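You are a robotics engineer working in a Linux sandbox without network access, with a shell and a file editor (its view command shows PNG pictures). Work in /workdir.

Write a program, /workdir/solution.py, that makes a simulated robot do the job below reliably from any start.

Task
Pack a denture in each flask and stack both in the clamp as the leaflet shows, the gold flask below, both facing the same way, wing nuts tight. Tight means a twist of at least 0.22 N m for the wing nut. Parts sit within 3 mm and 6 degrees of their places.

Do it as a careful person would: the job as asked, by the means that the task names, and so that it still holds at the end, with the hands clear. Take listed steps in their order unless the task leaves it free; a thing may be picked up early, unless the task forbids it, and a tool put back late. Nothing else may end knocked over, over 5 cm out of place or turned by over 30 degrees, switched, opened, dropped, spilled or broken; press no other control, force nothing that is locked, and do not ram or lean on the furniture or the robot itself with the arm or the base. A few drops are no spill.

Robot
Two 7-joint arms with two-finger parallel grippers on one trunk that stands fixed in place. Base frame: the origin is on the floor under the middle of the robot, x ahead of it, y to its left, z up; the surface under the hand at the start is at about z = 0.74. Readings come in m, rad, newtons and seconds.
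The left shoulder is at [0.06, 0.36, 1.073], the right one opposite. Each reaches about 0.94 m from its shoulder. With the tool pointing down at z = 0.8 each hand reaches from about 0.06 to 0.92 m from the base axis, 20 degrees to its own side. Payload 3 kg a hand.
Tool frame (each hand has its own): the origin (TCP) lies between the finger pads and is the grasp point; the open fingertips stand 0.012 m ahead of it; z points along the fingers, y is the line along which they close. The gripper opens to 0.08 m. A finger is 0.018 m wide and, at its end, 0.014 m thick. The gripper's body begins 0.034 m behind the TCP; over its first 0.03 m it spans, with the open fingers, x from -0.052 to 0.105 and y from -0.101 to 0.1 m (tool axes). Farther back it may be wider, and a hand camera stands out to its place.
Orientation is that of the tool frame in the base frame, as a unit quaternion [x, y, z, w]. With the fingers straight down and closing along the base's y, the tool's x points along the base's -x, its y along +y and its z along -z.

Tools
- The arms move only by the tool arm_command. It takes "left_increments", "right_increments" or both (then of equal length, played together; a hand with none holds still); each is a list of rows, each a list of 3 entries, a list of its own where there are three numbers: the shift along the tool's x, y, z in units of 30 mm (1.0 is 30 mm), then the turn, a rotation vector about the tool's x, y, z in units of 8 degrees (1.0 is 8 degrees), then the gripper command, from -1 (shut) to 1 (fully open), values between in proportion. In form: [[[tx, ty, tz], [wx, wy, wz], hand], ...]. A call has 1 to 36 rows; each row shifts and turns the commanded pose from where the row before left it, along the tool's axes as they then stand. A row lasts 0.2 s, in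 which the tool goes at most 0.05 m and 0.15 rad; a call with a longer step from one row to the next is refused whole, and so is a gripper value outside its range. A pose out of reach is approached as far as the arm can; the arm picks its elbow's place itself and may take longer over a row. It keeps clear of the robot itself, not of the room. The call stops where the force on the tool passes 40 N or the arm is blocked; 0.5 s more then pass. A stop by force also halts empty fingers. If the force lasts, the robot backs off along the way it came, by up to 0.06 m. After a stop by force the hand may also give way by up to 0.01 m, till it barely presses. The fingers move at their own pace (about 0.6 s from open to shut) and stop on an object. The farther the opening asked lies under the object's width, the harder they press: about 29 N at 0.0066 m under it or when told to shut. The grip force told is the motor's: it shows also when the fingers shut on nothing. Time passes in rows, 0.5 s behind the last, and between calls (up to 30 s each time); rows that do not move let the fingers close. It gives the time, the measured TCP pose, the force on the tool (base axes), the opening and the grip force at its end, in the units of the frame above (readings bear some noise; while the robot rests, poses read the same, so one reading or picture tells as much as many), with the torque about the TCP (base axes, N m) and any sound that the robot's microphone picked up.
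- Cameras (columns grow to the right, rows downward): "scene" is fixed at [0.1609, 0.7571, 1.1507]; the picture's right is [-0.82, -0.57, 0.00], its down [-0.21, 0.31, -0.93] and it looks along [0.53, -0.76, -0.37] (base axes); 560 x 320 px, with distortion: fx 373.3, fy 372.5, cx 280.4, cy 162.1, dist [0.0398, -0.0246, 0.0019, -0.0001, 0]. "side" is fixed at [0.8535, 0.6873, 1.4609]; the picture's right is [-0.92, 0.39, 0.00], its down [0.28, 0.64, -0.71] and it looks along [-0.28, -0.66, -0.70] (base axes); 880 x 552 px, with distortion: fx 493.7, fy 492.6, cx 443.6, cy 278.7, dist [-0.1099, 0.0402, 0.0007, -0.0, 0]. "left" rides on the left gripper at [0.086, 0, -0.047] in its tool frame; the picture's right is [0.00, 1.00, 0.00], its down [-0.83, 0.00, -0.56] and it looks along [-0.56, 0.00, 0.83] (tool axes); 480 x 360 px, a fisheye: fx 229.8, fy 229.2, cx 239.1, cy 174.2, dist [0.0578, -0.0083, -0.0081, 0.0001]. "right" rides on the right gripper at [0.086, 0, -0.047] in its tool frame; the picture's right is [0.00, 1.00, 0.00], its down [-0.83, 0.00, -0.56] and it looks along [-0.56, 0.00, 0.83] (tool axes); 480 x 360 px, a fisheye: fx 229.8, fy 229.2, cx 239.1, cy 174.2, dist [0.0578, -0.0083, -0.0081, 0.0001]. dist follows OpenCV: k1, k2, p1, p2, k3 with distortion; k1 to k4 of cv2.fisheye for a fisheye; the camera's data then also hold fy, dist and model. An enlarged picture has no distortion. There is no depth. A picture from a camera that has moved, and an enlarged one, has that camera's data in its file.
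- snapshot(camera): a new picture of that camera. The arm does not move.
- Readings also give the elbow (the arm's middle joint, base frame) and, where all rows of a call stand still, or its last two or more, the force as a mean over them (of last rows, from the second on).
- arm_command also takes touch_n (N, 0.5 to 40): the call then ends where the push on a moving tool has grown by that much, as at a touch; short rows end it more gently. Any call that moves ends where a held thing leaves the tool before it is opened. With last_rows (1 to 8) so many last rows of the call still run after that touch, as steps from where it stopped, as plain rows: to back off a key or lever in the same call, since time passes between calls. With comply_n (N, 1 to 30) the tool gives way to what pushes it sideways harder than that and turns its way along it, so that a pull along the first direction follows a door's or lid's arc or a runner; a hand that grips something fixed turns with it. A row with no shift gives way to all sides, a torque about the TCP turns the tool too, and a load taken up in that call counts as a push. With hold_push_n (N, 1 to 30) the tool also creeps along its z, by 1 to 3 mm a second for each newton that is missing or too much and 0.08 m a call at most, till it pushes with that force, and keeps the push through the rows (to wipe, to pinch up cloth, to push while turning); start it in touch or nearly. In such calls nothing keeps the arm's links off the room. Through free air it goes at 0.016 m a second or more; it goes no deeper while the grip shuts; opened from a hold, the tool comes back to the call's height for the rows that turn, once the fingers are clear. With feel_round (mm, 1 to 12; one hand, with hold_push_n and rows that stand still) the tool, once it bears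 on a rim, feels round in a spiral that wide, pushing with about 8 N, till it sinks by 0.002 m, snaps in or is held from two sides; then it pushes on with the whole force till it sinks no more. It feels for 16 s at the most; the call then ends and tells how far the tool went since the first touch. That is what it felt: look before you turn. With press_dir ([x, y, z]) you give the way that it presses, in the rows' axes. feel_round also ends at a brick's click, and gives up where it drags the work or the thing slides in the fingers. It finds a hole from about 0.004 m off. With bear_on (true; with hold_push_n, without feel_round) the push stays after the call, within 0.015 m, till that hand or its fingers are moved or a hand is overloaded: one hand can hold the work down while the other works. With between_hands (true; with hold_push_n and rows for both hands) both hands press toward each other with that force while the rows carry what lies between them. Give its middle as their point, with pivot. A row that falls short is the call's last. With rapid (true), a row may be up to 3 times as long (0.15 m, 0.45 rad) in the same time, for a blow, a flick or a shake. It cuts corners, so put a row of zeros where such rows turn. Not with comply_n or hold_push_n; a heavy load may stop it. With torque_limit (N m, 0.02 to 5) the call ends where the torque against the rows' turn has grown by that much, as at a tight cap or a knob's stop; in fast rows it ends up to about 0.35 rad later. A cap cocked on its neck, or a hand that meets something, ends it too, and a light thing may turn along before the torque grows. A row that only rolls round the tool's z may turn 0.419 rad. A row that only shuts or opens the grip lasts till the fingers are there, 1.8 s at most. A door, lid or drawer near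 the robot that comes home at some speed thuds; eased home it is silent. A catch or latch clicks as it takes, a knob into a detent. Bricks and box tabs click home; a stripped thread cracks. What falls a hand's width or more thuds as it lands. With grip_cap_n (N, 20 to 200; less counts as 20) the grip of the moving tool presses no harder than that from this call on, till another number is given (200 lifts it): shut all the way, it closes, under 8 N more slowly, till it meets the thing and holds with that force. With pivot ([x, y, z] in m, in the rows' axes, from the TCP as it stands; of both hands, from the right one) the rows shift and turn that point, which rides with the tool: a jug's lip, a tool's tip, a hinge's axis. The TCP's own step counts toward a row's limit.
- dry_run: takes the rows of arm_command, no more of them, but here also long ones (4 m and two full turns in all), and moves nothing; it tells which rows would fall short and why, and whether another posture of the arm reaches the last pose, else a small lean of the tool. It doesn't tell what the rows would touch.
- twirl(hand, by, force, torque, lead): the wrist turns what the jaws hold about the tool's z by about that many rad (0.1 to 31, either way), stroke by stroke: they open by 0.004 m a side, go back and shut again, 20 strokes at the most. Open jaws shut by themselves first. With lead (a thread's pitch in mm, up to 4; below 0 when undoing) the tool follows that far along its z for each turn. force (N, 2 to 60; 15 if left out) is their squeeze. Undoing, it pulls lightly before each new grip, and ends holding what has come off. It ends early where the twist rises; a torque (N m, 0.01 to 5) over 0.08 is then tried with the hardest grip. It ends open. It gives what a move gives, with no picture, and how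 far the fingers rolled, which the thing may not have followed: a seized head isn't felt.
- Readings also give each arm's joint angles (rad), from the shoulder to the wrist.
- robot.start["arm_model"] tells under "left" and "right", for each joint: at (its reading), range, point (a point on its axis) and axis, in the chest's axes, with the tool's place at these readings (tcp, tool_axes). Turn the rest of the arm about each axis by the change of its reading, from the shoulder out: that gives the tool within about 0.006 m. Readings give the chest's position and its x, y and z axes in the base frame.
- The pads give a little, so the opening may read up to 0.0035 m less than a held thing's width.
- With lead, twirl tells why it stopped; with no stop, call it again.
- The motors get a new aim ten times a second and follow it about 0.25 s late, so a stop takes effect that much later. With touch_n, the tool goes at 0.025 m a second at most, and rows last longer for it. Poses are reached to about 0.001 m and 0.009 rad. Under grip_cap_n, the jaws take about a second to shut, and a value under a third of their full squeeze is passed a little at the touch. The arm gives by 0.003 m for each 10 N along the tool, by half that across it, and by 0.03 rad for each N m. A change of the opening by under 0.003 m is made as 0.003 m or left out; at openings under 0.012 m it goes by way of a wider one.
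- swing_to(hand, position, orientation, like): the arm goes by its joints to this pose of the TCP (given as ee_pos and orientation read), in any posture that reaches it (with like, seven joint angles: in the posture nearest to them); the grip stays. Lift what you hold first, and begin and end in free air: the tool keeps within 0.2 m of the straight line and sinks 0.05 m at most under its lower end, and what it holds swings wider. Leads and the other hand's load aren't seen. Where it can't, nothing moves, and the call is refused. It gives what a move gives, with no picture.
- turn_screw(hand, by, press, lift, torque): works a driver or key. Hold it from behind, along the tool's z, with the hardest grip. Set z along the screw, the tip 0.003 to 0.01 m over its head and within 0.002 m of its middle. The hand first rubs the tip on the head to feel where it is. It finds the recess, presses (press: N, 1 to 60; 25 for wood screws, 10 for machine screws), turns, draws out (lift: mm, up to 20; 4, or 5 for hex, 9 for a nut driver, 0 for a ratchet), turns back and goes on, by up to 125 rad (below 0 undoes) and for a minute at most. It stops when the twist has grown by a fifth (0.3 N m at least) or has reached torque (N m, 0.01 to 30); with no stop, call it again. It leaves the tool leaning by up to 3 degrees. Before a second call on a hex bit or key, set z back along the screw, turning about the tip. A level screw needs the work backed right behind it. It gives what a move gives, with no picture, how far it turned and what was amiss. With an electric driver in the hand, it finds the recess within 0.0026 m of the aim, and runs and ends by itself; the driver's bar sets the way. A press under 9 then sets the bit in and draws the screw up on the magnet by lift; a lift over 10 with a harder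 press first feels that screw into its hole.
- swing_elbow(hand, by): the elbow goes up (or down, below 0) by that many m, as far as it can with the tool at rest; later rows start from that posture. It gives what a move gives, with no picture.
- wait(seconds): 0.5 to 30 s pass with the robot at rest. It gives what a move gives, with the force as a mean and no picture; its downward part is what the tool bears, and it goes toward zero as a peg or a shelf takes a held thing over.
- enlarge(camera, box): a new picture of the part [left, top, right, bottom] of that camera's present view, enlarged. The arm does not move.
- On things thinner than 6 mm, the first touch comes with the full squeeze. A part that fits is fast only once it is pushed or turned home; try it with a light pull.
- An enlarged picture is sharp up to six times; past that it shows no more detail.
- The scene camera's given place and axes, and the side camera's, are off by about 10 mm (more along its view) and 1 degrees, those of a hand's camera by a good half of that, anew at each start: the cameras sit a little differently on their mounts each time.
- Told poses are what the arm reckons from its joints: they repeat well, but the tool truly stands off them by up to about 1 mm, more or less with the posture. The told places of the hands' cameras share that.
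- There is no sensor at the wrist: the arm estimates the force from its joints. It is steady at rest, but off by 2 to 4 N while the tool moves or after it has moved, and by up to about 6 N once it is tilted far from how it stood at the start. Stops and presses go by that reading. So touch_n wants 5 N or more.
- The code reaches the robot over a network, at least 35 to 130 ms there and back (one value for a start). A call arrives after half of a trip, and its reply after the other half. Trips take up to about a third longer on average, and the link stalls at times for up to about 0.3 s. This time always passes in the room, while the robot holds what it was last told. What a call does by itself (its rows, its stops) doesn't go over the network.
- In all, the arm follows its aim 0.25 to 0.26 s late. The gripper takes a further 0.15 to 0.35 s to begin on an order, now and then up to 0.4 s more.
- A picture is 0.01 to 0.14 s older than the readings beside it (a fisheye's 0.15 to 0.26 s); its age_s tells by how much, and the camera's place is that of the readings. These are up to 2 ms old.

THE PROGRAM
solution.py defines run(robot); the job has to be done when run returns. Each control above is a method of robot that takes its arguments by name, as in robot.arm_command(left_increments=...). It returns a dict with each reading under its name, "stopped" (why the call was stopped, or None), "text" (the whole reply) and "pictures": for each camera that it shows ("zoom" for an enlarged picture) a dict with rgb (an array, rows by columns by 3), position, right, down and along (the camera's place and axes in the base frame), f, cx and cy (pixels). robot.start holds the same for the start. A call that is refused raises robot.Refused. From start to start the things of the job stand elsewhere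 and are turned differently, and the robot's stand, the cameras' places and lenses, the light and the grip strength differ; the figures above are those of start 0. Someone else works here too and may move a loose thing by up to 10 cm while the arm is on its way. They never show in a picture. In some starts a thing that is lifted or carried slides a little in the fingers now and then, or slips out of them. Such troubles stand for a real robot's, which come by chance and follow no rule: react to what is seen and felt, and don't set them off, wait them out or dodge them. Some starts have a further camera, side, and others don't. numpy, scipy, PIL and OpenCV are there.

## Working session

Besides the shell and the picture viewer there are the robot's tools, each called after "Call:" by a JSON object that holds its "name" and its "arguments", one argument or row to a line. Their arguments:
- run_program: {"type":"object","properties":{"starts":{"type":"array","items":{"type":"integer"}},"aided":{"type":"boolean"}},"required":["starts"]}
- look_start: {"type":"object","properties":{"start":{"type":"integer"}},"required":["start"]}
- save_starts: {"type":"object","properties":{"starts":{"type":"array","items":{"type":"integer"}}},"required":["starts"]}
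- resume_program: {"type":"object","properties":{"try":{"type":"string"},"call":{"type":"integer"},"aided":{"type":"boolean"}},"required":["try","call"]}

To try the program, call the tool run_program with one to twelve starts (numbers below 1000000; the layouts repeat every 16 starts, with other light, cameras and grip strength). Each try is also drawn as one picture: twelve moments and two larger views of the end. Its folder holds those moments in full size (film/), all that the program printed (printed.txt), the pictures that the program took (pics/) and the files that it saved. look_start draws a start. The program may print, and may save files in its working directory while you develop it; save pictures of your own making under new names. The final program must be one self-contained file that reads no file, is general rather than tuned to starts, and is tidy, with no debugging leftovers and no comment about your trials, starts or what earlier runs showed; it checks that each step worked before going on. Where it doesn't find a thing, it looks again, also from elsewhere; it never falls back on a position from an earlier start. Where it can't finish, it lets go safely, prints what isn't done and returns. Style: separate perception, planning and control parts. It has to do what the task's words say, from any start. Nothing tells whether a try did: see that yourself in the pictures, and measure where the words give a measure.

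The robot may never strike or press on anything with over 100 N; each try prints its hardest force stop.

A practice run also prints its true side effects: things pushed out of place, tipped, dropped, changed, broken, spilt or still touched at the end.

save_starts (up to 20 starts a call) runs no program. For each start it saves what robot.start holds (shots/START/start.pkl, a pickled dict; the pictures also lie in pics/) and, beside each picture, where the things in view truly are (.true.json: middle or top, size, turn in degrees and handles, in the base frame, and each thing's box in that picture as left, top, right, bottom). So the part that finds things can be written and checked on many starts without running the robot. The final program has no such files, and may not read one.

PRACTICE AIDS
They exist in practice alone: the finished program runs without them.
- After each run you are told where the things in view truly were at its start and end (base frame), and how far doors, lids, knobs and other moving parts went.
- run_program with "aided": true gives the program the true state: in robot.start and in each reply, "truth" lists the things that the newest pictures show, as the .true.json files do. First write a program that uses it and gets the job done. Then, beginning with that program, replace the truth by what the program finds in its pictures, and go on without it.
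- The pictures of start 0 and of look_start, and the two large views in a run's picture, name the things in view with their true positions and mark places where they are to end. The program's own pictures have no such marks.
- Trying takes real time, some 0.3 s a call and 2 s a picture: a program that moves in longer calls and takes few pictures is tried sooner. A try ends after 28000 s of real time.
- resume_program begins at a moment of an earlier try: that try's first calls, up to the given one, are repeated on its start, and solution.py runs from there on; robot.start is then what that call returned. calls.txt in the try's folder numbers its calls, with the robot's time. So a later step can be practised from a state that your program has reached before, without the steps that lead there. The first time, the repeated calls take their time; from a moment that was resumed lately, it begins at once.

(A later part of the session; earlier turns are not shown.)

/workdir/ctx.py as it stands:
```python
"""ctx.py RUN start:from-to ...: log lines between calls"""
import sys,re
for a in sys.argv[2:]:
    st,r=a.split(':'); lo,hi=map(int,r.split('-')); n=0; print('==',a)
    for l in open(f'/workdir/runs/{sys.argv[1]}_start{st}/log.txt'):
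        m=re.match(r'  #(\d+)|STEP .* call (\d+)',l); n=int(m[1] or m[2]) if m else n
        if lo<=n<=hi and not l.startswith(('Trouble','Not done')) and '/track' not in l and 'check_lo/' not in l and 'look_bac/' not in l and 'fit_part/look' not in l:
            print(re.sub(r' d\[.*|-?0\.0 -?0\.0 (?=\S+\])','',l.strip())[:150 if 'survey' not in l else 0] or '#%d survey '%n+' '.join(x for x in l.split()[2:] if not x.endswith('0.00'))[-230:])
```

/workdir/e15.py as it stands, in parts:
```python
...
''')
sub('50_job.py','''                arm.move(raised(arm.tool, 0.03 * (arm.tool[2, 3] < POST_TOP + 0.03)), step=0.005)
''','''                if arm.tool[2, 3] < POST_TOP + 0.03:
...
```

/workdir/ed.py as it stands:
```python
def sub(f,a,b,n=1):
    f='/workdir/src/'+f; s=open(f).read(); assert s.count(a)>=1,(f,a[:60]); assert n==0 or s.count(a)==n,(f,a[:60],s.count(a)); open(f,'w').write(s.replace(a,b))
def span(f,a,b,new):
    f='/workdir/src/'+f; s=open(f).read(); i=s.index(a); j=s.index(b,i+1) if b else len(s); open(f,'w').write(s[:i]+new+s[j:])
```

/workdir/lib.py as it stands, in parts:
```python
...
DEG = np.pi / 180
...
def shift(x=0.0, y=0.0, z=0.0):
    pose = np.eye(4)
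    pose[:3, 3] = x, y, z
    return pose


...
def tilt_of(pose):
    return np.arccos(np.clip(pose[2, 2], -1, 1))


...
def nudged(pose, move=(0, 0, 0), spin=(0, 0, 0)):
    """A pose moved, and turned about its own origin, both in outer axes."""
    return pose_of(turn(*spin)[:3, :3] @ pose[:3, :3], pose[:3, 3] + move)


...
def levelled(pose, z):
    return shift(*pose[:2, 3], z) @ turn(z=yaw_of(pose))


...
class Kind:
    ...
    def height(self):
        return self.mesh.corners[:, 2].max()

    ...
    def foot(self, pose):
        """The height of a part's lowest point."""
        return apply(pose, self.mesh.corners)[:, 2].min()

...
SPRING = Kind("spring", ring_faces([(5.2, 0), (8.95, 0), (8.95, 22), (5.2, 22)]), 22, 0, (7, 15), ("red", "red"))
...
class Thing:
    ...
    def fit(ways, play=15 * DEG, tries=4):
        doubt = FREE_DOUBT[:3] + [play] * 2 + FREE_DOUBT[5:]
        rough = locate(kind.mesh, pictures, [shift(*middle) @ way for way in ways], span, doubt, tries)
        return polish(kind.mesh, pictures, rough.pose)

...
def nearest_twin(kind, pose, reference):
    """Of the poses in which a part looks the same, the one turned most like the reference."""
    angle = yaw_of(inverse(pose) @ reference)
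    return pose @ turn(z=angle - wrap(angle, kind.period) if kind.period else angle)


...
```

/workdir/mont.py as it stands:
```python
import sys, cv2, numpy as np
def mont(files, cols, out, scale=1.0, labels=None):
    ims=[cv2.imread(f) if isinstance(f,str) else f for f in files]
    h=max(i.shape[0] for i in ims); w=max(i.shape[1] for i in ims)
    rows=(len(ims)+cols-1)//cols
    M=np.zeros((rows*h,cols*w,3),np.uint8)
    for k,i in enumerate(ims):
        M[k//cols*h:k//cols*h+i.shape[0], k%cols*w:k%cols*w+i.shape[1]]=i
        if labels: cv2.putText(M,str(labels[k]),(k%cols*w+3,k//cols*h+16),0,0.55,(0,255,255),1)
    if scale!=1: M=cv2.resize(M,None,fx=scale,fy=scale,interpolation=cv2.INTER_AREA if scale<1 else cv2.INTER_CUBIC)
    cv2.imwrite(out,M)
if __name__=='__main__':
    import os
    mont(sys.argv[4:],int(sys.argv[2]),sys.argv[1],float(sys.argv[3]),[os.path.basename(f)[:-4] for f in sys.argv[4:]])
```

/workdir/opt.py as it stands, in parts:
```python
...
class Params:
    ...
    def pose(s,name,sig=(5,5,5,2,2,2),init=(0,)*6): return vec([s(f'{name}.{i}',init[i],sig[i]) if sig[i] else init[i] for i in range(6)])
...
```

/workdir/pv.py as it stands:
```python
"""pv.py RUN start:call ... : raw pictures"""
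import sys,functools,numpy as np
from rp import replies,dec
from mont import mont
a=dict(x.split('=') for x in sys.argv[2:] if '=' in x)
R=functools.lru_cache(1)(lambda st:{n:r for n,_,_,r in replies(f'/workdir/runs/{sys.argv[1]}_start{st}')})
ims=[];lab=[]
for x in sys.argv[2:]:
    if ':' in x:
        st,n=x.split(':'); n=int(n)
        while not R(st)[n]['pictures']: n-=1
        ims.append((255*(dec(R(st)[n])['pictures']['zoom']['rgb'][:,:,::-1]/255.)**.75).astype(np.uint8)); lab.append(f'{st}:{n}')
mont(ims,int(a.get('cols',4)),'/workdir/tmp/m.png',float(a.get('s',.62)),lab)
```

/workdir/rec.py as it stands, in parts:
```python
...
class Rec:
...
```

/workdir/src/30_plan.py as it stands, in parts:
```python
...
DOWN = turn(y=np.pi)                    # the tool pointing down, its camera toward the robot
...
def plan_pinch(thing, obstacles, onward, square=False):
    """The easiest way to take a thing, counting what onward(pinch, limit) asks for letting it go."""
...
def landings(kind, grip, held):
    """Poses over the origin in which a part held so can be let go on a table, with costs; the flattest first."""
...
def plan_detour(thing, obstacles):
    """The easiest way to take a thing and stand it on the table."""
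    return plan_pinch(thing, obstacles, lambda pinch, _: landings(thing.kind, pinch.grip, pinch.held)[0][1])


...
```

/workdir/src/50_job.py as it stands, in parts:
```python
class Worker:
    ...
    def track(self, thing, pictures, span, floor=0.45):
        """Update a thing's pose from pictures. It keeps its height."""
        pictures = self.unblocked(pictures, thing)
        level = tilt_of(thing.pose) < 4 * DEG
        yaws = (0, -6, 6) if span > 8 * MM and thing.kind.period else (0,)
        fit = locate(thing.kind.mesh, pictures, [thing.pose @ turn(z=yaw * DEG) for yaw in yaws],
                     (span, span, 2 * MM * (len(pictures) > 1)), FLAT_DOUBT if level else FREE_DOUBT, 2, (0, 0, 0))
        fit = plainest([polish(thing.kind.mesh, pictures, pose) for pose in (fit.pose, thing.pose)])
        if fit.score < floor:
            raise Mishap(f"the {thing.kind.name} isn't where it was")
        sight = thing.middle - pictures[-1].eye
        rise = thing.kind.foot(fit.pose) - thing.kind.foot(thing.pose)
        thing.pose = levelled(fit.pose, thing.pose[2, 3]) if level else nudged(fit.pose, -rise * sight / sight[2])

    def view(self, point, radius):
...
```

```bash
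cd /workdir; sed -n 151,352p src/30_plan.py; cat rec.py; grep -n "SPRING\|WASHER\|^NUT" src/15_shapes.py
```

```text
    def frames(self):
        """The two poses, half a turn apart, of a tool that stands square on the contacts."""
        return [shift(*np.array(self.at) * MM) @ turn(z=(self.direction + flip) * DEG) @ (np.eye(4) if self.under else DOWN)
                for flip in (-90, 90)]


def wall_grips(z, height, depth, narrow):
    """Pinches of a flask's wall; its narrow facets cost extra."""
    facets = [(0, 38.6, 90, 0), (0, -38.6, 90, narrow)]
    for side in (-1, 1):
        facets += [(side * 18.8, -35.3, side * -68.7, 2 * narrow), (side * 32.4, -25.8, side * -40.6, 2 * narrow),
                   (side * 42.6, 10, 0, narrow)]
    return [Grip((x, y, z), direction, 7, height, depth, cost) for x, y, direction, cost in facets]


def ridge_grips(z, depth, extra):
    return [Grip((0, 1, z), 90, 45.5 + extra, 2.5, depth), Grip((0, 8, z), 0, 51 + extra, 2.5, depth, 0.3)] + [
        Grip((side * -3.9, 3.2, z), side * -50.7, 53.5 + extra, 2.5, depth, 0.2) for side in (-1, 1)]


def round_grips(z, width, height, depth, cost=0.0):
    return [Grip((0, 0, z), direction, width, height, depth, cost) for direction in range(0, 180, 15)]


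GRIPS = {
    BOTTOM: wall_grips(23, 3, 8.5, 0.5),
    TOP: wall_grips(32.5, 1, 3.7, 2.5),
    LID: [Grip((0, 0, 15.5), 90, 14.8, 1.5, 3), Grip((0, 0, 15.5), 0, 32.8, 1.5, 3, 0.5)],
    MOULD: ridge_grips(23.5, 3.4, 0),
    DENTURE: ridge_grips(5.5, 3.8, 5.4),
    DISC: round_grips(9, 12, 2, 4.2),
    BAR: [Grip((x, 0, 6), 90, 40, 2, 4.5, abs(x) / 7) for x in range(-60, 61, 15)],
    SPRING: round_grips(15, 18, 4, 12),
    WASHER: round_grips(3.5, 24, 3, 2.8),
    BOARD: [replace(grip, at=(x, y, 14)) for grip in round_grips(14, 6.2, 2, 3.4) for x, y in PEGS[:4]],
    NUT: [Grip((0, 0, 5), 90, 17, 4, 4.2), Grip((0, 0, 16.5), 0, 36.2, 2, 12, 1.0)],
}
UNDER_GRIPS = {kind: [replace(grip, under=True) for grip in grips] for kind, grips in {
    BOTTOM: [Grip((0, 26.7, 4), 90, 34, 4, 4)],
    TOP: [Grip((x, y, 12), direction, 15, 5, 4)
          for x, y, direction in ((0, 35.5, 90), (0, -34.5, 90), (-38.3, 10, 0), (38.3, 10, 0))],
    LID: [Grip((0, 0, 3.5), 90, 70, 2.5, 2.4)],
    MOULD: [Grip((0, 0, 7), 90, 68, 6, 6)],
    DENTURE: ridge_grips(4, 4, 5.4),
    DISC: round_grips(2, 40, 2, 3),
    BAR: GRIPS[BAR],
}.items()}


@dataclass
class Pinch:
    """How a part is taken: where the tool stands, and how the part then sits in the tool frame."""
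    side: str
    grip: Grip
    tool: np.ndarray
    held: np.ndarray
    opening: float
    cost: float

    @property
    def way_up(self):
        """The steepest way in which the pads slide off the part."""
        return unit((0, 0, 1) - self.tool[2, 1] * self.tool[:3, 1])


def release_opening(grip):
    return max(grip.width + 6, 14) * MM


def distrust(thing, tool):
    """What it costs to reach for a thing much as in a try that failed."""
    return sum(15 * max(1 - np.linalg.norm(turn_between(tool, failed)) / (30 * DEG), 0)
               for failed in thing.failures if distance(tool, failed) < 0.025)


def pinches(thing, grip, attitudes, offsets):
    """Ways to realise a grip. An attitude is a lean about the pads' axis and two skews of that axis, in degrees."""
    at = np.array(grip.at) * MM
    slacks = [(5, 2.5)] + [(10, 0.0)] * (grip not in UNDER_GRIPS[BOTTOM])       # a finger barely fits in the slot
    ground = thing.pose if thing.kind.small else shift(z=TABLE_Z)               # a large part has floors of its own
    depths = (1, 4, 9) if tilt_of(ground) > 8 * DEG else (grip.depth, 0.6 * grip.depth)
    if grip.under:
        ground = raised(ground, thing.kind.height) @ DOWN
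    depths = {min(depth * MM, apply(ground, at)[2] - TABLE_Z - 0.6 * MM) for depth in depths}
    for square, (lean, spin, skew) in itertools.product(grip.frames(), attitudes):
        on_thing = square @ turn(skew * DEG, 0, spin * DEG) @ turn(y=lean * DEG)
        tool = thing.pose @ on_thing
        rise_x, rise_y, rise_z = (ground @ on_thing)[2, :3]
        if max(rise_z, tool[2, 2]) > -np.cos(61 * DEG) or abs(rise_y) > 0.6:
            continue
        sides = [side for side in SIDES if Posture(side, tool @ shift(z=-PAD_TIP)).reachable]
        awkward = (grip.cost + min((lean / 25) ** 2, 5) + (abs(spin) + abs(skew)) / 4 + 3 * (1 + rise_z) + 8 * abs(rise_y)
                   + distrust(thing, tool))
        for depth, aside in itertools.product(depths, np.array(offsets) * MM):
            room = depth - (PAD_HALF_WIDTH - aside) * abs(rise_x) - (grip.width / 2 + 17) * MM * abs(rise_y)
            cover = min(room / -rise_z + 1.5 * MM * abs(rise_x), 12 * MM)
            hold = cover + (grip.height - grip.width / 2 * np.sin(abs(skew) * DEG)) * MM
            if hold > 1.5 * MM:
                reach = shift(aside * np.copysign(1, rise_x), 0, cover - PAD_TIP)
                for side, (slack, extra) in itertools.product(sides, slacks):
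                    yield Pinch(side, grip, tool @ reach, inverse(square @ turn(y=lean * DEG) @ reach),
                                max(grip.width + slack, 14) * MM, awkward + abs(aside) * 100 + 12 * MM / hold + extra)


def plan_pinch(thing, obstacles, onward, square=False):
    """The easiest way to take a thing, counting what onward(pinch, limit) asks for letting it go."""
    if not thing.kind.period and tilt_of(thing.pose) > 4 * DEG:
        thing.pose = thing.pose @ turn(z=np.arctan2(thing.pose[2, 1], thing.pose[2, 0]))
    skews = list(itertools.product((0, 7), range(-21, 22, 7))) if thing.kind.small else [(0, 0)]
    plain = [(lean, 0, 0) for lean in (0, -10, 10, -22, 22, -35, 35)], (0, 3.5)
    fine = [(lean, *skew) for lean in range(-180, 180, 5) for skew in skews], (0, -3.5, 3.5, -6.5, 6.5)
    origin = Surroundings(obstacles, thing.middle)
    grips = (UNDER_GRIPS if thing.overturned else GRIPS)[thing.kind][:1 if square else None]
    best, best_cost = None, np.inf
    for search in [([(0, 0, 0)], (0,))] if square else (plain, fine):
        choices = [pinch for grip in grips for pinch in pinches(thing, grip, *search)]
        for pinch in sorted(choices, key=lambda pinch: pinch.cost):
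            if pinch.cost > best_cost - 0.3:
                break
            cost = pinch.cost + origin.cost(pinch.side, pinch.tool, pinch.opening)
            if cost < best_cost:
                cost += onward(pinch, best_cost - cost)
            if cost < best_cost:
                best, best_cost = replace(pinch, cost=cost), cost
        if best_cost < 10:
            break
    return best


class Places:
    """Poses in which a part may be let go, as (pose, cost) pairs."""

    def __init__(self, poses, obstacles, margin=2.5 * MM):
        self.poses = poses
        self.around = cache(lambda x, y: Surroundings(obstacles, (x, y), margin))

    def best(self, side, grip, held, limit=np.inf):
        """The cost and pose that suit a part held so; no pose if none costs less than the limit."""
        chosen = None
        for pose, cost in self.poses:
            if cost < limit:
                cost += self.around(*pose[:2, 3].round(2)).cost(side, pose @ inverse(held), release_opening(grip))
            if cost < limit:
                limit, chosen = cost, pose
        return (np.inf if chosen is None else limit), chosen

    def cost(self, pinch, limit):
        return self.best(pinch.side, pinch.grip, pinch.held, limit)[0]


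def twins(kind, pose):
    """The poses in which a part may be let go for a seat, with costs. Some fall shut from a slant, as on a hinge."""
    edge, height = {DISC: (20, 0), LID: (42, 6.8)}.get(kind, (0, 0))
    targets = []
    for slant in (0, -7, 7, -11, 11, -15, 15) if edge else (0,):
        hinge = shift(0, -np.sign(slant) * edge * MM, height * MM)
        targets += [(pose @ hinge @ turn(x=slant * DEG) @ inverse(hinge) @ turn(z=yaw), abs(slant) / 4 + slant / 30)
                    for yaw in np.arange(0, 2 * np.pi - 1e-6, kind.period or 15 * DEG)]
    return targets


def free_spots(side, obstacles, radius, count=5):
    """Bare places on the table that an arm reaches with ease, the best first."""
    spots = grid_moves((0.16, 0.2), 0.02, np.eye(3)[:2]) + (0.55, 0.14 * OUTWARD[side], TABLE_Z)
    room = cKDTree(obstacles[:, :2]).query(spots[:, :2])[0] - radius
    headroom = cKDTree(obstacles[obstacles[:, 2] > TABLE_Z + 0.05, :2]).query(spots[:, :2])[0]
    merit = np.minimum(room, 0.04) + 0.5 * np.minimum(headroom, 0.14) - 0.15 * np.maximum(abs(spots[:, 1]), 0.08)
    usable = room > min(0.008, room.max() - MM)
    chosen = []
    for spot in spots[usable][np.argsort(-merit[usable])]:
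        if len(chosen) < count and all(np.linalg.norm(spot - other) > 0.11 for other in chosen):
            chosen.append(spot)
    return chosen


def landings(kind, grip, held):
    """Poses over the origin in which a part held so can be let go on a table, with costs; the flattest first."""
    hand = np.vstack([HAND_CORNERS, box_corners(finger_boxes(release_opening(grip)))])
    options = []
    for lean in np.arange(-60, 61, 2.5):
        tool = DOWN @ turn(y=lean * DEG)
        pose = tool @ held
        foot, lowest = kind.foot(pose), apply(tool, hand)[:, 2].min() - 0.1 * MM
        options.append((shift(*-apply(pose, kind.mesh.middle)[:2], -min(foot, lowest)) @ pose,
                        abs(tilt_of(pose) / DEG - 180 * grip.under) / 3 + (lean / 40) ** 2 + 300 * max(foot - lowest, 0)))
    return sorted(options, key=lambda option: option[1])


def resting_places(side, thing, grip, held, obstacles):
    """Where a part held so can be stood on the table."""
    spots = free_spots(side, obstacles, thing.kind.mesh.radius + 0.01)
    poses = [(shift(*spot) @ turn(z=yaw * DEG) @ pose, 3 * cost + 0.4 * rank)
             for pose, cost in landings(thing.kind, grip, held)[:20]
             for rank, spot in enumerate(spots) for yaw in range(0, 360, 30)]
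    return Places([(pose, cost + distrust(thing, pose @ inverse(held))) for pose, cost in poses], obstacles, 0)


def plan_detour(thing, obstacles):
    """The easiest way to take a thing and stand it on the table."""
    return plan_pinch(thing, obstacles, lambda pinch, _: landings(thing.kind, pinch.grip, pinch.held)[0][1])

"""Rec(run,start): recorded pictures (.pic(n)), scene at a state (.job(call)), surveys, in terms of the current lib"""
from dv import *
import lib,sys,io,re
from rp import replies,dec
class U(pickle.Unpickler):
    def persistent_load(s,k): return None if k=='ROBOT' else getattr(lib,k)
class Rec:
    def __init__(s,run,st):
        s.d=f'/workdir/runs/{run:03d}_start{st}'; s.R={}; s.last={}; cur=None
        for n,name,kw,r in replies(s.d):
            if 'left_ee_pos' in r: cur=r
            s.R[n]=(name,kw,r); s.last[n]=cur
        s.states=sorted((int(f[:-4].split('_')[-1]),f) for f in glob.glob(s.d+'/state_*.pkl')); s.arms=s.job(s.states[0][0]).arms
    def job(s,n):
        J=U(open(max(x for x in s.states if x[0]<=n)[1],'rb')).load(); J.steps=leaflet_steps()
        for k,v in vars(Scene()).items(): vars(J.scene).setdefault(k,v)
        for t in J.scene.things+J.scene.doubtful:
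            if t.kind is BAR: t.colour='any'
        return J
    def pic(s,n):
        name,kw,r=s.R[n]; a=s.arms[kw['camera']]; a.reply=s.last[n]
        class F: enlarge=staticmethod(lambda **k:dec(r))
        a.robot=F; return a.enlarge(np.array([200,200.]),50)
    def pics(s,n,count):
        return [s.pic(k) for k in [k for k in range(min(s.R),n+1) if s.R[k][0]=='enlarge'][-count:]]
    def surveys(s): return [int(x) for x in re.findall(r'#(\d+) read_survey',open(s.d+'/log.txt').read())]
    def triples(s,n): P=s.pics(n,36); return [P[i:i+3] for i in range(0,36,3)]
99:        return self in (SPRING, WASHER, NUT)
127:SPRING = Kind("spring", ring_faces([(5.2, 0), (8.95, 0), (8.95, 22), (5.2, 22)]), 22, 0, (7, 15), ("red", "red"))
128:WASHER = Kind("washer", ring_faces([(5.1, 0), (11.3, 0), (11.95, 0.65), (11.95, 6.35), (11.3, 7), (5.1, 7)]),
130:NUT = Kind("wing nut", nut_faces(), 12, np.pi, (6, 9), ("gold", "gold"))
132:KINDS = (BOARD, BOTTOM, TOP, LID, MOULD, DENTURE, BAR, DISC, SPRING, NUT, WASHER)
```

```bash
cd /workdir && python ctx.py 035 68:733-739 68:855-858 68:1667-1671 65:735-765 | cut -c1-190; python pv.py 035 68:735 68:737 68:1667 68:1669 s=.55
```

```text
== 68:733-739
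#733 => track 0.81* 0.83 [528.9 199.2 750.1|-56.2 -11.2 -3.5]
#735 => track 0.88* 0.86 [528.8 199.4 749.7|-56.2 -11.3 -8.3]
#739 MISHAP something is in the way of the spring
== 68:855-858
#856 => track 0.89* 0.88 [477.2 214.1 749.8|57.3 -0.3 160.2]
#858 MISHAP something is in the way of the spring
== 68:1667-1671
#1667 => track 0.69* 0.70 [418.9 230.5 748.9|57.3 1.1 -179.0]
#1669 => track 0.73* 0.74 [419.0 230.1 749.5|57.3 1.2 -166.5]
#1671 MISHAP something is in the way of the spring
== 65:735-765
#737 => track 0.88* 0.51 [630.4 -279.7 750.3|-45.1 -35.4 -20.6]
#739 => track 0.86* 0.86 [629.7 -280.3 749.3|-45.2 -35.3 59.4]
#741 MISHAP something is in the way of the spring
#746 fit_anyh/fit SPRING 0.37 [617.2 -290.9 747.4|-8.2]
#746 fit_anyh/fit SPRING 0.73 [630.2 -279.9 748.5|-45.1 -35.3 -72.7]
STEP 14 spring call 746 t=1089 cpu=296
#750 fit_anyh/fit SPRING 0.30 [617.7 -289.4 741.5|-2.3]
#750 fit_anyh/fit SPRING 0.71 [612.9 -293.4 748.4|45.1 35.3 -72.7]
pick spring [612.9 -293.4 749.0|45.1 35.3 142.0] right lean 50 cost 10.8 ((0, 0, 15), 90) -> [3.1 0.0 19.1|-36.8 0.0 -180.0]
#754 => track 0.77* 0.77 [613.2 -293.1 749.9|45.2 35.3 -160.3]
#756 => track 0.71* 0.72 [613.1 -293.1 748.9|45.1 35.3 -144.9]
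#760 open_to 0.0 gap 16.8 N 38 F[-1. -1. -0.] [625.8 -282.7 759.0|-33.7 -28.5 -36.4]
#763 => check_lo 0.90* 0.90 [2.9 0.1 19.2|-36.6 0.2 179.9]
#763 => check_lo 0.90* 0.90 [2.9 0.1 19.2|-36.6 0.2 179.9]
```

View /workdir/tmp/m.png

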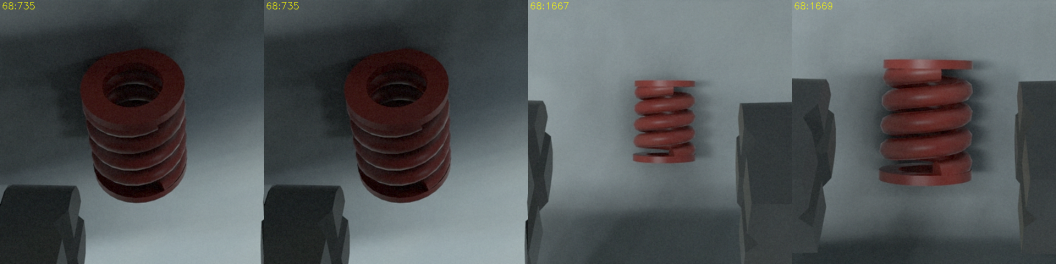

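```bash
cd /workdir && python - <<'E'
from rec import *
np.set_printoptions(precision=3,suppress=True)
r=Rec(35,68)
for n in (733,734,735,736,737,738,739,1667,1669,1670,1671):
    x=r.last[n]; R=Rotation.from_quat(x['left_orientation']).as_matrix(); print(n,r.R[n][0],x['left_ee_pos'],'y',R[:,1],'z',R[:,2],x['left_force'],x['left_finger_gap'])
E
grep -n -A30 '^def locate' src/20_vision.py | cut -d- -f2-;  grep -n -A16 '^def polish' src/*.py | cut -d- -f3-; grep -n -A22 '^def grounded' src/*.py | cut -d- -f3-
```

```text
733 enlarge [0.5109, 0.1962, 0.8531] y [-0.201  0.98  -0.001] z [ 0.083  0.016 -0.996] [-0.8, 0.5, -1.4] 0.0275
734 arm_command [0.5118, 0.1949, 0.7834] y [-0.183  0.949  0.256] z [ 0.028  0.265 -0.964] [-1.6, 0.5, -0.4] 0.0275
735 enlarge [0.5118, 0.1949, 0.7834] y [-0.183  0.949  0.256] z [ 0.028  0.265 -0.964] [-1.6, 0.5, -0.4] 0.0275
736 arm_command [0.5106, 0.1948, 0.7758] y [-0.181  0.923  0.341] z [ 0.018  0.349 -0.937] [-0.2, 1.4, 0.3] 0.0275
737 arm_command [0.5115, 0.1937, 0.7747] y [-0.188  0.923  0.335] z [ 0.009  0.343 -0.939] [-0.7, 1.6, -0.3] 0.0275
738 arm_command [0.5121, 0.1948, 0.7742] y [-0.18   0.925  0.335] z [ 0.013  0.343 -0.939] [-1.0, 1.8, -0.8] 0.0275
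739 arm_command [0.5109, 0.1948, 0.762] y [-0.181  0.925  0.335] z [ 0.017  0.343 -0.939] [0.1, 1.4, 0.5] 0.0273
1667 enlarge [0.4363, 0.2297, 0.8583] y [-0.014  1.    -0.002] z [-0.767 -0.012 -0.642] [2.1, 1.6, -1.8] 0.0278
1669 enlarge [0.435, 0.2301, 0.7901] y [-0.026  0.999  0.034] z [-0.767  0.002 -0.642] [0.9, 3.4, -0.2] 0.0278
1670 arm_command [0.4362, 0.2282, 0.7805] y [-0.012  0.967  0.253] z [-0.774  0.152 -0.615] [2.5, 2.5, -0.2] 0.0278
1671 arm_command [0.436, 0.2274, 0.7617] y [-0.023  0.966  0.258] z [-0.772  0.147 -0.618] [2.6, 1.6, 0.1] 0.0278
237:def locate(mesh, pictures, guesses, span, doubt, tries=3, pivot=None):
    """The best fit of a mesh within the span (half sides of a box) of any of the guessed poses.

    With a pivot, the doubt is reckoned from the guess rather than from where the search ends.
    """
    views = [(picture, mesh) for picture in pictures]
    scale = max(picture.scale_at(guesses[0][:3, 3]) for picture in pictures)
    moves = grid_moves(span, max(2.5 / scale, max(span) / 50))
    rough = sorted(((slide(views, guess, moves), guess) for guess in guesses), key=lambda pair: -pair[0].score)
    reaches = (12, 8, 6, 4, 3, 2)[0 if scale * mesh.radius > 150 else 2 if scale * mesh.radius > 40 else 4:]
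    fits = [refine(views, fit.pose, doubt, None, reaches) if pivot is None
            else refine(views, fit.pose, doubt, guess, reaches, pivot) for fit, guess in rough[:tries]]
    return max(fits, key=lambda fit: fit.score)


def polish(mesh, pictures, pose):
    """Fit each picture by itself, keeping the attitude: the cameras' places are known to a millimetre only."""
    fits = [refine([(picture, mesh)], pose, [0.5 * MM] * 3 + [0.02 * DEG] * 3, None, (8, 5, 3, 2)) for picture in pictures]
    weights = [len(picture.visible_edges(mesh, pose)[0]) + 0.1 for picture in pictures]
    return Fit(pose_of(pose[:3, :3], np.average([fit.pose[:3, 3] for fit in fits], 0, weights)),
               np.average([fit.score for fit in fits], 0, weights))


def plainest(fits, margin=0.05):
    """The best of fits that assume more and more; each has to beat those before it by the margin."""
    return max(enumerate(fits), key=lambda entry: entry[1].score - margin * entry[0])[1]


src/20_vision.py:252:def polish(mesh, pictures, pose):
    """Fit each picture by itself, keeping the attitude: the cameras' places are known to a millimetre only."""
    fits = [refine([(picture, mesh)], pose, [0.5 * MM] * 3 + [0.02 * DEG] * 3, None, (8, 5, 3, 2)) for picture in pictures]
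    weights = [len(picture.visible_edges(mesh, pose)[0]) + 0.1 for picture in pictures]
    return Fit(pose_of(pose[:3, :3], np.average([fit.pose[:3, 3] for fit in fits], 0, weights)),
               np.average([fit.score for fit in fits], 0, weights))


def plainest(fits, margin=0.05):
    """The best of fits that assume more and more; each has to beat those before it by the margin."""
    return max(enumerate(fits), key=lambda entry: entry[1].score - margin * entry[0])[1]


src/24_survey.py:251:def grounded(kind, pose):
    """A part's pose put on the table if it nearly touches it, and flat if it nearly lies so."""
    if kind.foot(pose) > TABLE_Z + 3 * MM:
        return pose
    return levelled(pose, TABLE_Z) if tilt_of(pose) < 4 * DEG else raised(pose, TABLE_Z - kind.foot(pose))


def candidates(kind, pictures, known):
    """All that looks like a part of this kind."""
    for fit in small_fits(kind, pictures, known) if kind.small else flat_fits(kind, pictures):
        colour = next((colour for colour in kind.colours if colour_share(kind, colour, fit.pose, pictures) > 0.4), None)
        if colour:
            yield Thing(kind, colour, grounded(kind, fit.pose), fit.score)
```

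```bash
cd /workdir && grep -n -A3 'def overturned' src/*.py | cut -d- -f3-; cat > e16.py <<'E'
from ed import *
sub('50_job.py','''        sight = thing.middle - pictures[-1].eye
        rise = thing.kind.foot(fit.pose) - thing.kind.foot(thing.pose)
        thing.pose = levelled(fit.pose, thing.pose[2, 3]) if level else nudged(fit.pose, -rise * sight / sight[2])
''','''        pose, sight = nearest_twin(thing.kind, fit.pose, thing.pose), thing.middle - pictures[-1].eye
        rise = thing.kind.foot(pose) - thing.kind.foot(thing.pose)
        thing.pose = levelled(pose, thing.pose[2, 3]) if level else nudged(pose, -rise * sight / sight[2])
''')
sub('50_job.py','It keeps its height."""','It keeps its height, and a round thing its turn about its own axis."""')
span('30_plan.py','def plan_detour(','\n\ndef ','''def plan_detour(thing, obstacles):
    """The easiest way to take a thing and stand it on the table. A spring on its side may be stood on either end."""
    def plan(pose):
        guise = replace(thing, pose=pose)
        pinch = plan_pinch(guise, obstacles, lambda pinch, _: landings(thing.kind, pinch.grip, pinch.held)[0][1])
        return pinch, guise.pose

    poses = [thing.pose]
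    if thing.kind is SPRING and tilt_of(thing.pose) > 70 * DEG:
        poses.append(thing.pose @ shift(z=SPRING.height) @ DOWN)
    best, thing.pose = min(map(plan, poses), key=lambda option: option[0].cost if option[0] else np.inf)
    return best
''')
E
python e16.py && python mk.py; grep -n "plan_detour\|plan_pinch" src/*.py | cut -c1-190; grep -E "STEP|MISHAP|pick|=> fit_any|lower|FEEL" runs/035_start95/log.txt | sed -n 4,62p | cut -c1-170
```

```text
src/24_survey.py:20:    def overturned(self):
        return not self.kind.small and tilt_of(self.pose) > 110 * DEG

    @property

src/24_survey.py:170:def overturned_stances(kind, level):
    """Ways in which a large part may lie on its head, level or anyhow, or on its side."""
    tilts = [(180, 1)] if level else [(180, 1), (167, 6), (147 if kind is DISC else 153, 10)]
    sides = [] if level else {BAR: (0, 180), **dict.fromkeys((BOTTOM, TOP, MOULD), range(0, 360, 30))}.get(kind, [])
src/30_plan.py:256:def plan_pinch(thing, obstacles, onward, square=False):
src/30_plan.py:349:def plan_detour(thing, obstacles):
src/30_plan.py:353:        pinch = plan_pinch(guise, obstacles, lambda pinch, _: landings(thing.kind, pinch.grip, pinch.held)[0][1])
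src/30_plan.py:391:    return detour is None or detour.cost > limit and detour.cost > plan_detour(thing, np.zeros((0, 3))).cost + 5
src/30_plan.py:412:        after = plan_detour(replace(thing, pose=pose, failures=()), np.vstack([staying, cargo + move]))
src/30_plan.py:414:        pinch = after and after.cost < limit and plan_pinch(sledge, scene.obstacles(sledge), lambda pinch, _: np.mean(
src/50_job.py:197:        pinch = plan_detour(thing, self.scene.obstacles(thing))
src/50_job.py:202:                pinch = plan_detour(thing, self.scene.obstacles(thing))
src/50_job.py:290:            pinch = tilt_of(thing.pose) < 8 * DEG and plan_pinch(thing, obstacles, places.cost, thing.kind is NUT)
src/50_job.py:291:            detour = pinch and pinch.cost > 12 and not detours and plan_detour(thing, obstacles)
STEP 1 knock-out disc call 126 t=151 cpu=65
  pick knock-out disc [842.0 222.9 740.0|0.0 0.0 -0.8] left lean 5 cost 6.3 ((0, 0, 9), 75) -> [7.3 -0.0 16.8|-5.0 0.0 15.0]
  #154 lower 0.3 F[ 2.1 -2.1  5. ]
  #159 MISHAP the knock-out disc isn't seated
  pick knock-out disc [652.6 25.7 762.7|-0.0 0.0 -0.8] left lean 0 cost 4.0 ((0, 0, 9), 135) -> [3.5 0.0 16.8|-0.0 0.0 135.0]
  #179 lower 0.7 F[-1.6  3.1  0. ]
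STEP 1 knock-out disc call 187 t=248 cpu=73
  pick knock-out disc [392.1 -40.5 740.0|0.0 0.0 3.1] left lean 0 cost 3.0 ((0, 0, 9), 0) -> [0.0 -0.0 16.8|-0.0 0.0 90.0]
  #213 lower 0.4 F[-1.2  1.4  4.1]
STEP 2 plaster mould call 218 t=291 cpu=77
  pick plaster mould [458.2 223.9 740.0|0.0 0.0 -156.1] left lean 0 cost 2.9 ((3.9, 3.2, 23.5), 50.7) -> [-1.0 4.9 32.1|-0.0 0.0 -140.7]
  #240 MISHAP the plaster mould slipped out of the fingers
  pick plaster mould [652.2 36.5 784.1|6.0 -18.9 -92.2] right lean 7 cost 5.5 ((-3.9, 3.2, 23.5), -50.7) -> [-11.4 4.9 32.2|21.5 0.0 140.7]
  #260 MISHAP the plaster mould slipped out of the fingers
  pick plaster mould [652.1 36.4 781.6|5.8 -18.2 -91.5] right lean 7 cost 6.1 ((-3.9, 3.2, 23.5), -50.7) -> [-11.4 4.9 32.2|21.5 0.0 140.7]
  #282 lower 0.0 F[-2.9  0.9  4.3]
STEP 2 plaster mould call 363 t=501 cpu=169
  pick plaster mould [390.2 -38.4 740.0|0.0 0.0 170.1] right lean 0 cost 2.8 ((-3.9, 3.2, 23.5), -50.7) -> [1.0 4.9 32.1|-0.0 0.0 140.7]
  #380 MISHAP the plaster mould slipped out of the fingers
STEP 2 plaster mould call 464 t=663 cpu=263
  pick plaster mould [566.1 -301.3 740.0|0.0 0.0 107.2] right lean 0 cost 2.8 ((-3.9, 3.2, 23.5), -50.7) -> [1.0 4.9 32.1|-0.0 0.0 140.7]
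  #493 lower 1.3 F[-1.4  0.8  4.3]
STEP 3 denture call 498 t=741 cpu=268
  pick denture [590.9 235.8 740.0|0.0 0.0 12.5] left lean 0 cost 2.4 ((3.9, 3.2, 5.5), 50.7) -> [1.0 -4.9 13.7|-0.0 0.0 39.3]
  #532 lower 9.4 F[2.  5.  1.5]
  #533 FEEL ["left joints allow a turn about the tool's z of: [2.269, -4.363]", 'the left tool went since the first touch: [0.0085, 0.0058, -0.0003]']
  #535 lower 9.2 F[-1.5  0.6 -0.2]
  #536 FEEL ["left joints allow a turn about the tool's z of: [2.269, -4.363]", 'the left tool went since the first touch: [0.0031, 0.0006, 0.0]']
  #538 lower 9.3 F[-0.6  1.  -0.5]
  #539 FEEL ["left joints allow a turn about the tool's z of: [2.269, -4.363]", 'the left tool went since the first touch: [0.003, 0.0, 0.0]']
  #540 MISHAP the denture won't go home
  #546 lower 0.2 F[-1.3 -0.1  6. ]
STEP 3 denture call 553 t=860 cpu=274
  pick denture [392.5 81.8 740.0|0.0 0.0 12.8] left lean 0 cost 2.7 ((3.9, 3.2, 5.5), 50.7) -> [1.0 -4.9 13.7|-0.0 0.0 39.3]
  #568 MISHAP the denture can't be made out in the fingers
  #569 MISHAP the denture slipped out of the fingers
STEP 3 denture call 649 t=945 cpu=321
  pick denture [383.3 79.8 740.0|0.0 0.0 5.8] left lean 0 cost 2.7 ((3.9, 3.2, 5.5), 50.7) -> [1.0 -4.9 13.7|-0.0 0.0 39.3]
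  #680 lower 1.3 F[-1.6  1.9  7.4]
STEP 4 flask top call 685 t=1021 cpu=325
  pick flask top [722.3 179.8 740.0|0.0 0.0 -92.4] left lean 0 cost 5.1 ((0, -38.6, 32.5), 90) -> [0.0 38.6 40.8|-0.0 0.0 0.0]
  #714 lower -0.1 F[-0.7  2.2  3.9]
STEP 5 flask lid call 719 t=1066 cpu=331
  pick flask lid [759.5 310.9 740.0|0.0 0.0 -95.6] left lean 0 cost 9.5 ((0, 0, 15.5), 90) -> [0.0 0.0 24.5|-0.0 0.0 -180.0]
  #750 lower -0.2 F[-2.2  3.2  3.3]
STEP 6 flask bottom call 755 t=1124 cpu=345
  pick flask bottom [554.0 -143.6 740.0|0.0 0.0 -88.5] right lean 0 cost 1.1 ((0, 38.6, 23), 90) -> [0.0 38.6 26.5|-0.0 0.0 -180.0]
  #786 lower -0.6 F[-0.9  0.8  2.2]
STEP 7 knock-out disc call 791 t=1171 cpu=351
  pick knock-out disc [805.7 -300.7 740.0|0.0 0.0 0.4] right lean 0 cost 2.4 ((0, 0, 9), 0) -> [0.0 0.0 16.8|-0.0 0.0 -90.0]
  #823 lower 0.1 F[-2.7  1.6  2.5]
STEP 8 plaster mould call 828 t=1217 cpu=354
  pick plaster mould [725.8 112.0 773.1|-11.7 -19.3 -76.0] left lean 23 cost 6.4 ((0, 0, 7), 90) -> [-3.5 0.0 -1.0|0.0 0.0 -180.0]
  #866 lower 1.3 F[-0.7  2.3  0. ]
  pick plaster mould [411.2 60.4 740.0|0.0 0.0 121.2] left lean 0 cost 2.4 ((3.9, 3.2, 23.5), 50.7) -> [-1.0 4.9 32.1|-0.0 0.0 -140.7]
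  #903 lower 1.0 F[-3.2  2.8  6.2]
STEP 9 denture call 908 t=1376 cpu=395
  pick denture [817.5 -196.4 740.0|0.0 0.0 87.3] right lean 0 cost 5.0 ((3.9, 3.2, 5.5), 50.7) -> [1.0 -4.9 13.7|-0.0 0.0 39.3]
  #943 lower 1.5 F[-2.6 -2.5  7.3]
```

```bash
cd /workdir && python - <<'E'
from ed import *
sub('30_plan.py','detour.cost > plan_detour(thing, np.zeros((0, 3))).cost + 5','detour.cost > plan_detour(replace(thing), np.zeros((0, 3))).cost + 5')
E
python mk.py; python ctx.py 035 95:140-159 95:515-533 | cut -c1-150; python - <<'E'
from rec import *
np.set_printoptions(precision=2,suppress=True)
r=Rec(35,95)
for n in list(range(143,158))+list(range(524,534)):
    if r.R[n][0]=='enlarge': continue
    x=r.last[n]; R=Rotation.from_quat(x['left_orientation']).as_matrix(); print(n,x['left_ee_pos'],'x',R[:,0],'z',R[:,2],x['left_force'],x['left_finger_gap'],np.array(x['left_joint angles'])[2])
E
python pv.py 035 95:146 95:149 95:156 95:158 95:524 95:527 s=.55
```

```text
== 95:140-159
#141 => check_lo 0.85* 0.85 [7.5 0.1 16.5|-5.3 0.1 14.9]
#141 => check_lo 0.85* 0.85 [7.5 0.1 16.5|-5.3 0.1 14.9]
#142 => track 0.88* 0.89 [648.4 22.5 740.7|83.2]
#146 => track 0.73* 0.73 [648.7 22.6 755.0|-0.1 0.1 -96.9]
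#148 => check_lo 0.86* 0.86 [7.7 0.1 16.3|-5.3 0.1 14.7]
#148 => check_lo 0.86* 0.86 [7.7 0.1 16.3|-5.3 0.1 14.7]
#154 lower 0.3 F[ 2.1 -2.1  5. ]
#155 open_to 18.0 gap 17.7 N 0 F[0. 1. 0.] [654.1 18.0 780.1|3.3 -4.2 51.7]
#159 => look_bac 0.29 0.71* 0.64 [651.5 26.2 762.8|-90.6]
#159 MISHAP the knock-out disc isn't seated
== 95:515-533
#515 => check_lo 0.62* 0.63 [1.1 -4.8 13.0|0.4 -0.2 38.9]
#515 => check_lo 0.62* 0.63 [1.1 -4.8 13.0|0.4 -0.2 38.9]
#518 => check_lo 0.40* 0.38 [3.0 -2.8 16.9|0.4 -0.2 41.1]
#519 => check_lo 0.40 0.38 0.79* 0.79 [7.2 -4.9 14.3|0.5 -0.0 41.3]
#520 => track 0.80* 0.79 [653.4 25.3 740.3|0.0 -0.1 87.4]
#524 => track 0.85* 0.84 [653.6 25.4 768.0|-92.7]
#526 => check_lo 0.76* 0.76 [7.6 -4.8 14.1|0.5 -0.0 40.9]
#526 => check_lo 0.76* 0.76 [7.6 -4.8 14.1|0.5 -0.0 40.9]
#532 lower 9.4 F[2.  5.  1.5]
#533 FEEL ["left joints allow a turn about the tool's z of: [2.269, -4.363]", 'the left tool went since the first touch: [0.0085, 0.0058, -0.0003]']
144 [0.6526, 0.0174, 0.9999] x [-0.61  0.79 -0.09] z [ 0.05 -0.07 -1.  ] [-0.6, 1.1, -1.1] 0.0107 -0.002
145 [0.6532, 0.0174, 0.8404] x [-0.61  0.79 -0.09] z [ 0.06 -0.07 -1.  ] [-0.1, 2.0, -0.3] 0.0107 0.012
147 [0.6522, 0.0177, 0.7948] x [-0.61  0.78 -0.09] z [ 0.06 -0.06 -1.  ] [-0.2, -1.3, 0.6] 0.0107 0.01
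149 [0.6533, 0.0177, 0.7909] x [-0.61  0.79 -0.09] z [ 0.06 -0.07 -1.  ] [1.2, -1.3, 1.6] 0.0107 0.016
150 [0.6519, 0.0173, 0.787] x [-0.61  0.79 -0.09] z [ 0.06 -0.07 -1.  ] [1.2, -3.3, 0.9] 0.0107 0.016
151 [0.6519, 0.0172, 0.787] x [-0.61  0.79 -0.09] z [ 0.06 -0.07 -1.  ] [1.2, -5.4, 0.5] 0.0107 0.016
152 [0.6528, 0.0178, 0.7875] x [-0.61  0.78 -0.09] z [ 0.06 -0.07 -1.  ] [3.5, -5.1, -0.3] 0.0107 0.016
153 [0.6528, 0.0179, 0.7876] x [-0.61  0.78 -0.09] z [ 0.06 -0.07 -1.  ] [2.2, -4.7, -1.2] 0.0107 0.017
154 [0.6541, 0.0177, 0.7801] x [-0.62  0.78 -0.09] z [ 0.06 -0.07 -1.  ] [2.1, -2.1, 5.0] 0.0107 0.021
155 [0.6541, 0.018, 0.7801] x [-0.62  0.78 -0.09] z [ 0.06 -0.07 -1.  ] [0.3, 0.6, 0.0] 0.0177 0.019
156 [0.6522, 0.0183, 0.8073] x [-0.61  0.78 -0.1 ] z [ 0.06 -0.08 -1.  ] [0.7, -2.4, -1.9] 0.0177 0.028
525 [0.6523, 0.0179, 0.8182] x [ 0.69  0.73 -0.  ] z [ 0. -0. -1.] [0.6, 3.4, 1.2] 0.0577 0.038
527 [0.6529, 0.0171, 0.8141] x [ 0.69  0.72 -0.01] z [-0.   -0.01 -1.  ] [1.7, 5.3, 2.2] 0.0577 0.042
528 [0.653, 0.0178, 0.8127] x [0.69 0.73 0.  ] z [ 0.  0. -1.] [3.0, 8.4, 5.6] 0.0577 0.035
529 [0.6518, 0.016, 0.811] x [0.69 0.73 0.01] z [ 0.    0.01 -1.  ] [4.3, 7.4, 4.2] 0.0577 0.033
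530 [0.651, 0.0159, 0.8108] x [0.69 0.72 0.01] z [ 0.    0.01 -1.  ] [5.3, 6.0, 2.0] 0.0577 0.031
531 [0.6518, 0.0164, 0.8108] x [0.69 0.72 0.01] z [ 0.    0.01 -1.  ] [5.1, 4.3, 1.3] 0.0577 0.028
532 [0.6521, 0.0159, 0.8097] x [0.69 0.72 0.02] z [ 0.01  0.01 -1.  ] [2.0, 5.0, 1.5] 0.0577 0.031
533 [0.6605, 0.0222, 0.8094] x [0.73 0.68 0.04] z [ 0.03  0.03 -1.  ] [-3.6, 1.4, 7.8] 0.0577 0.033
```

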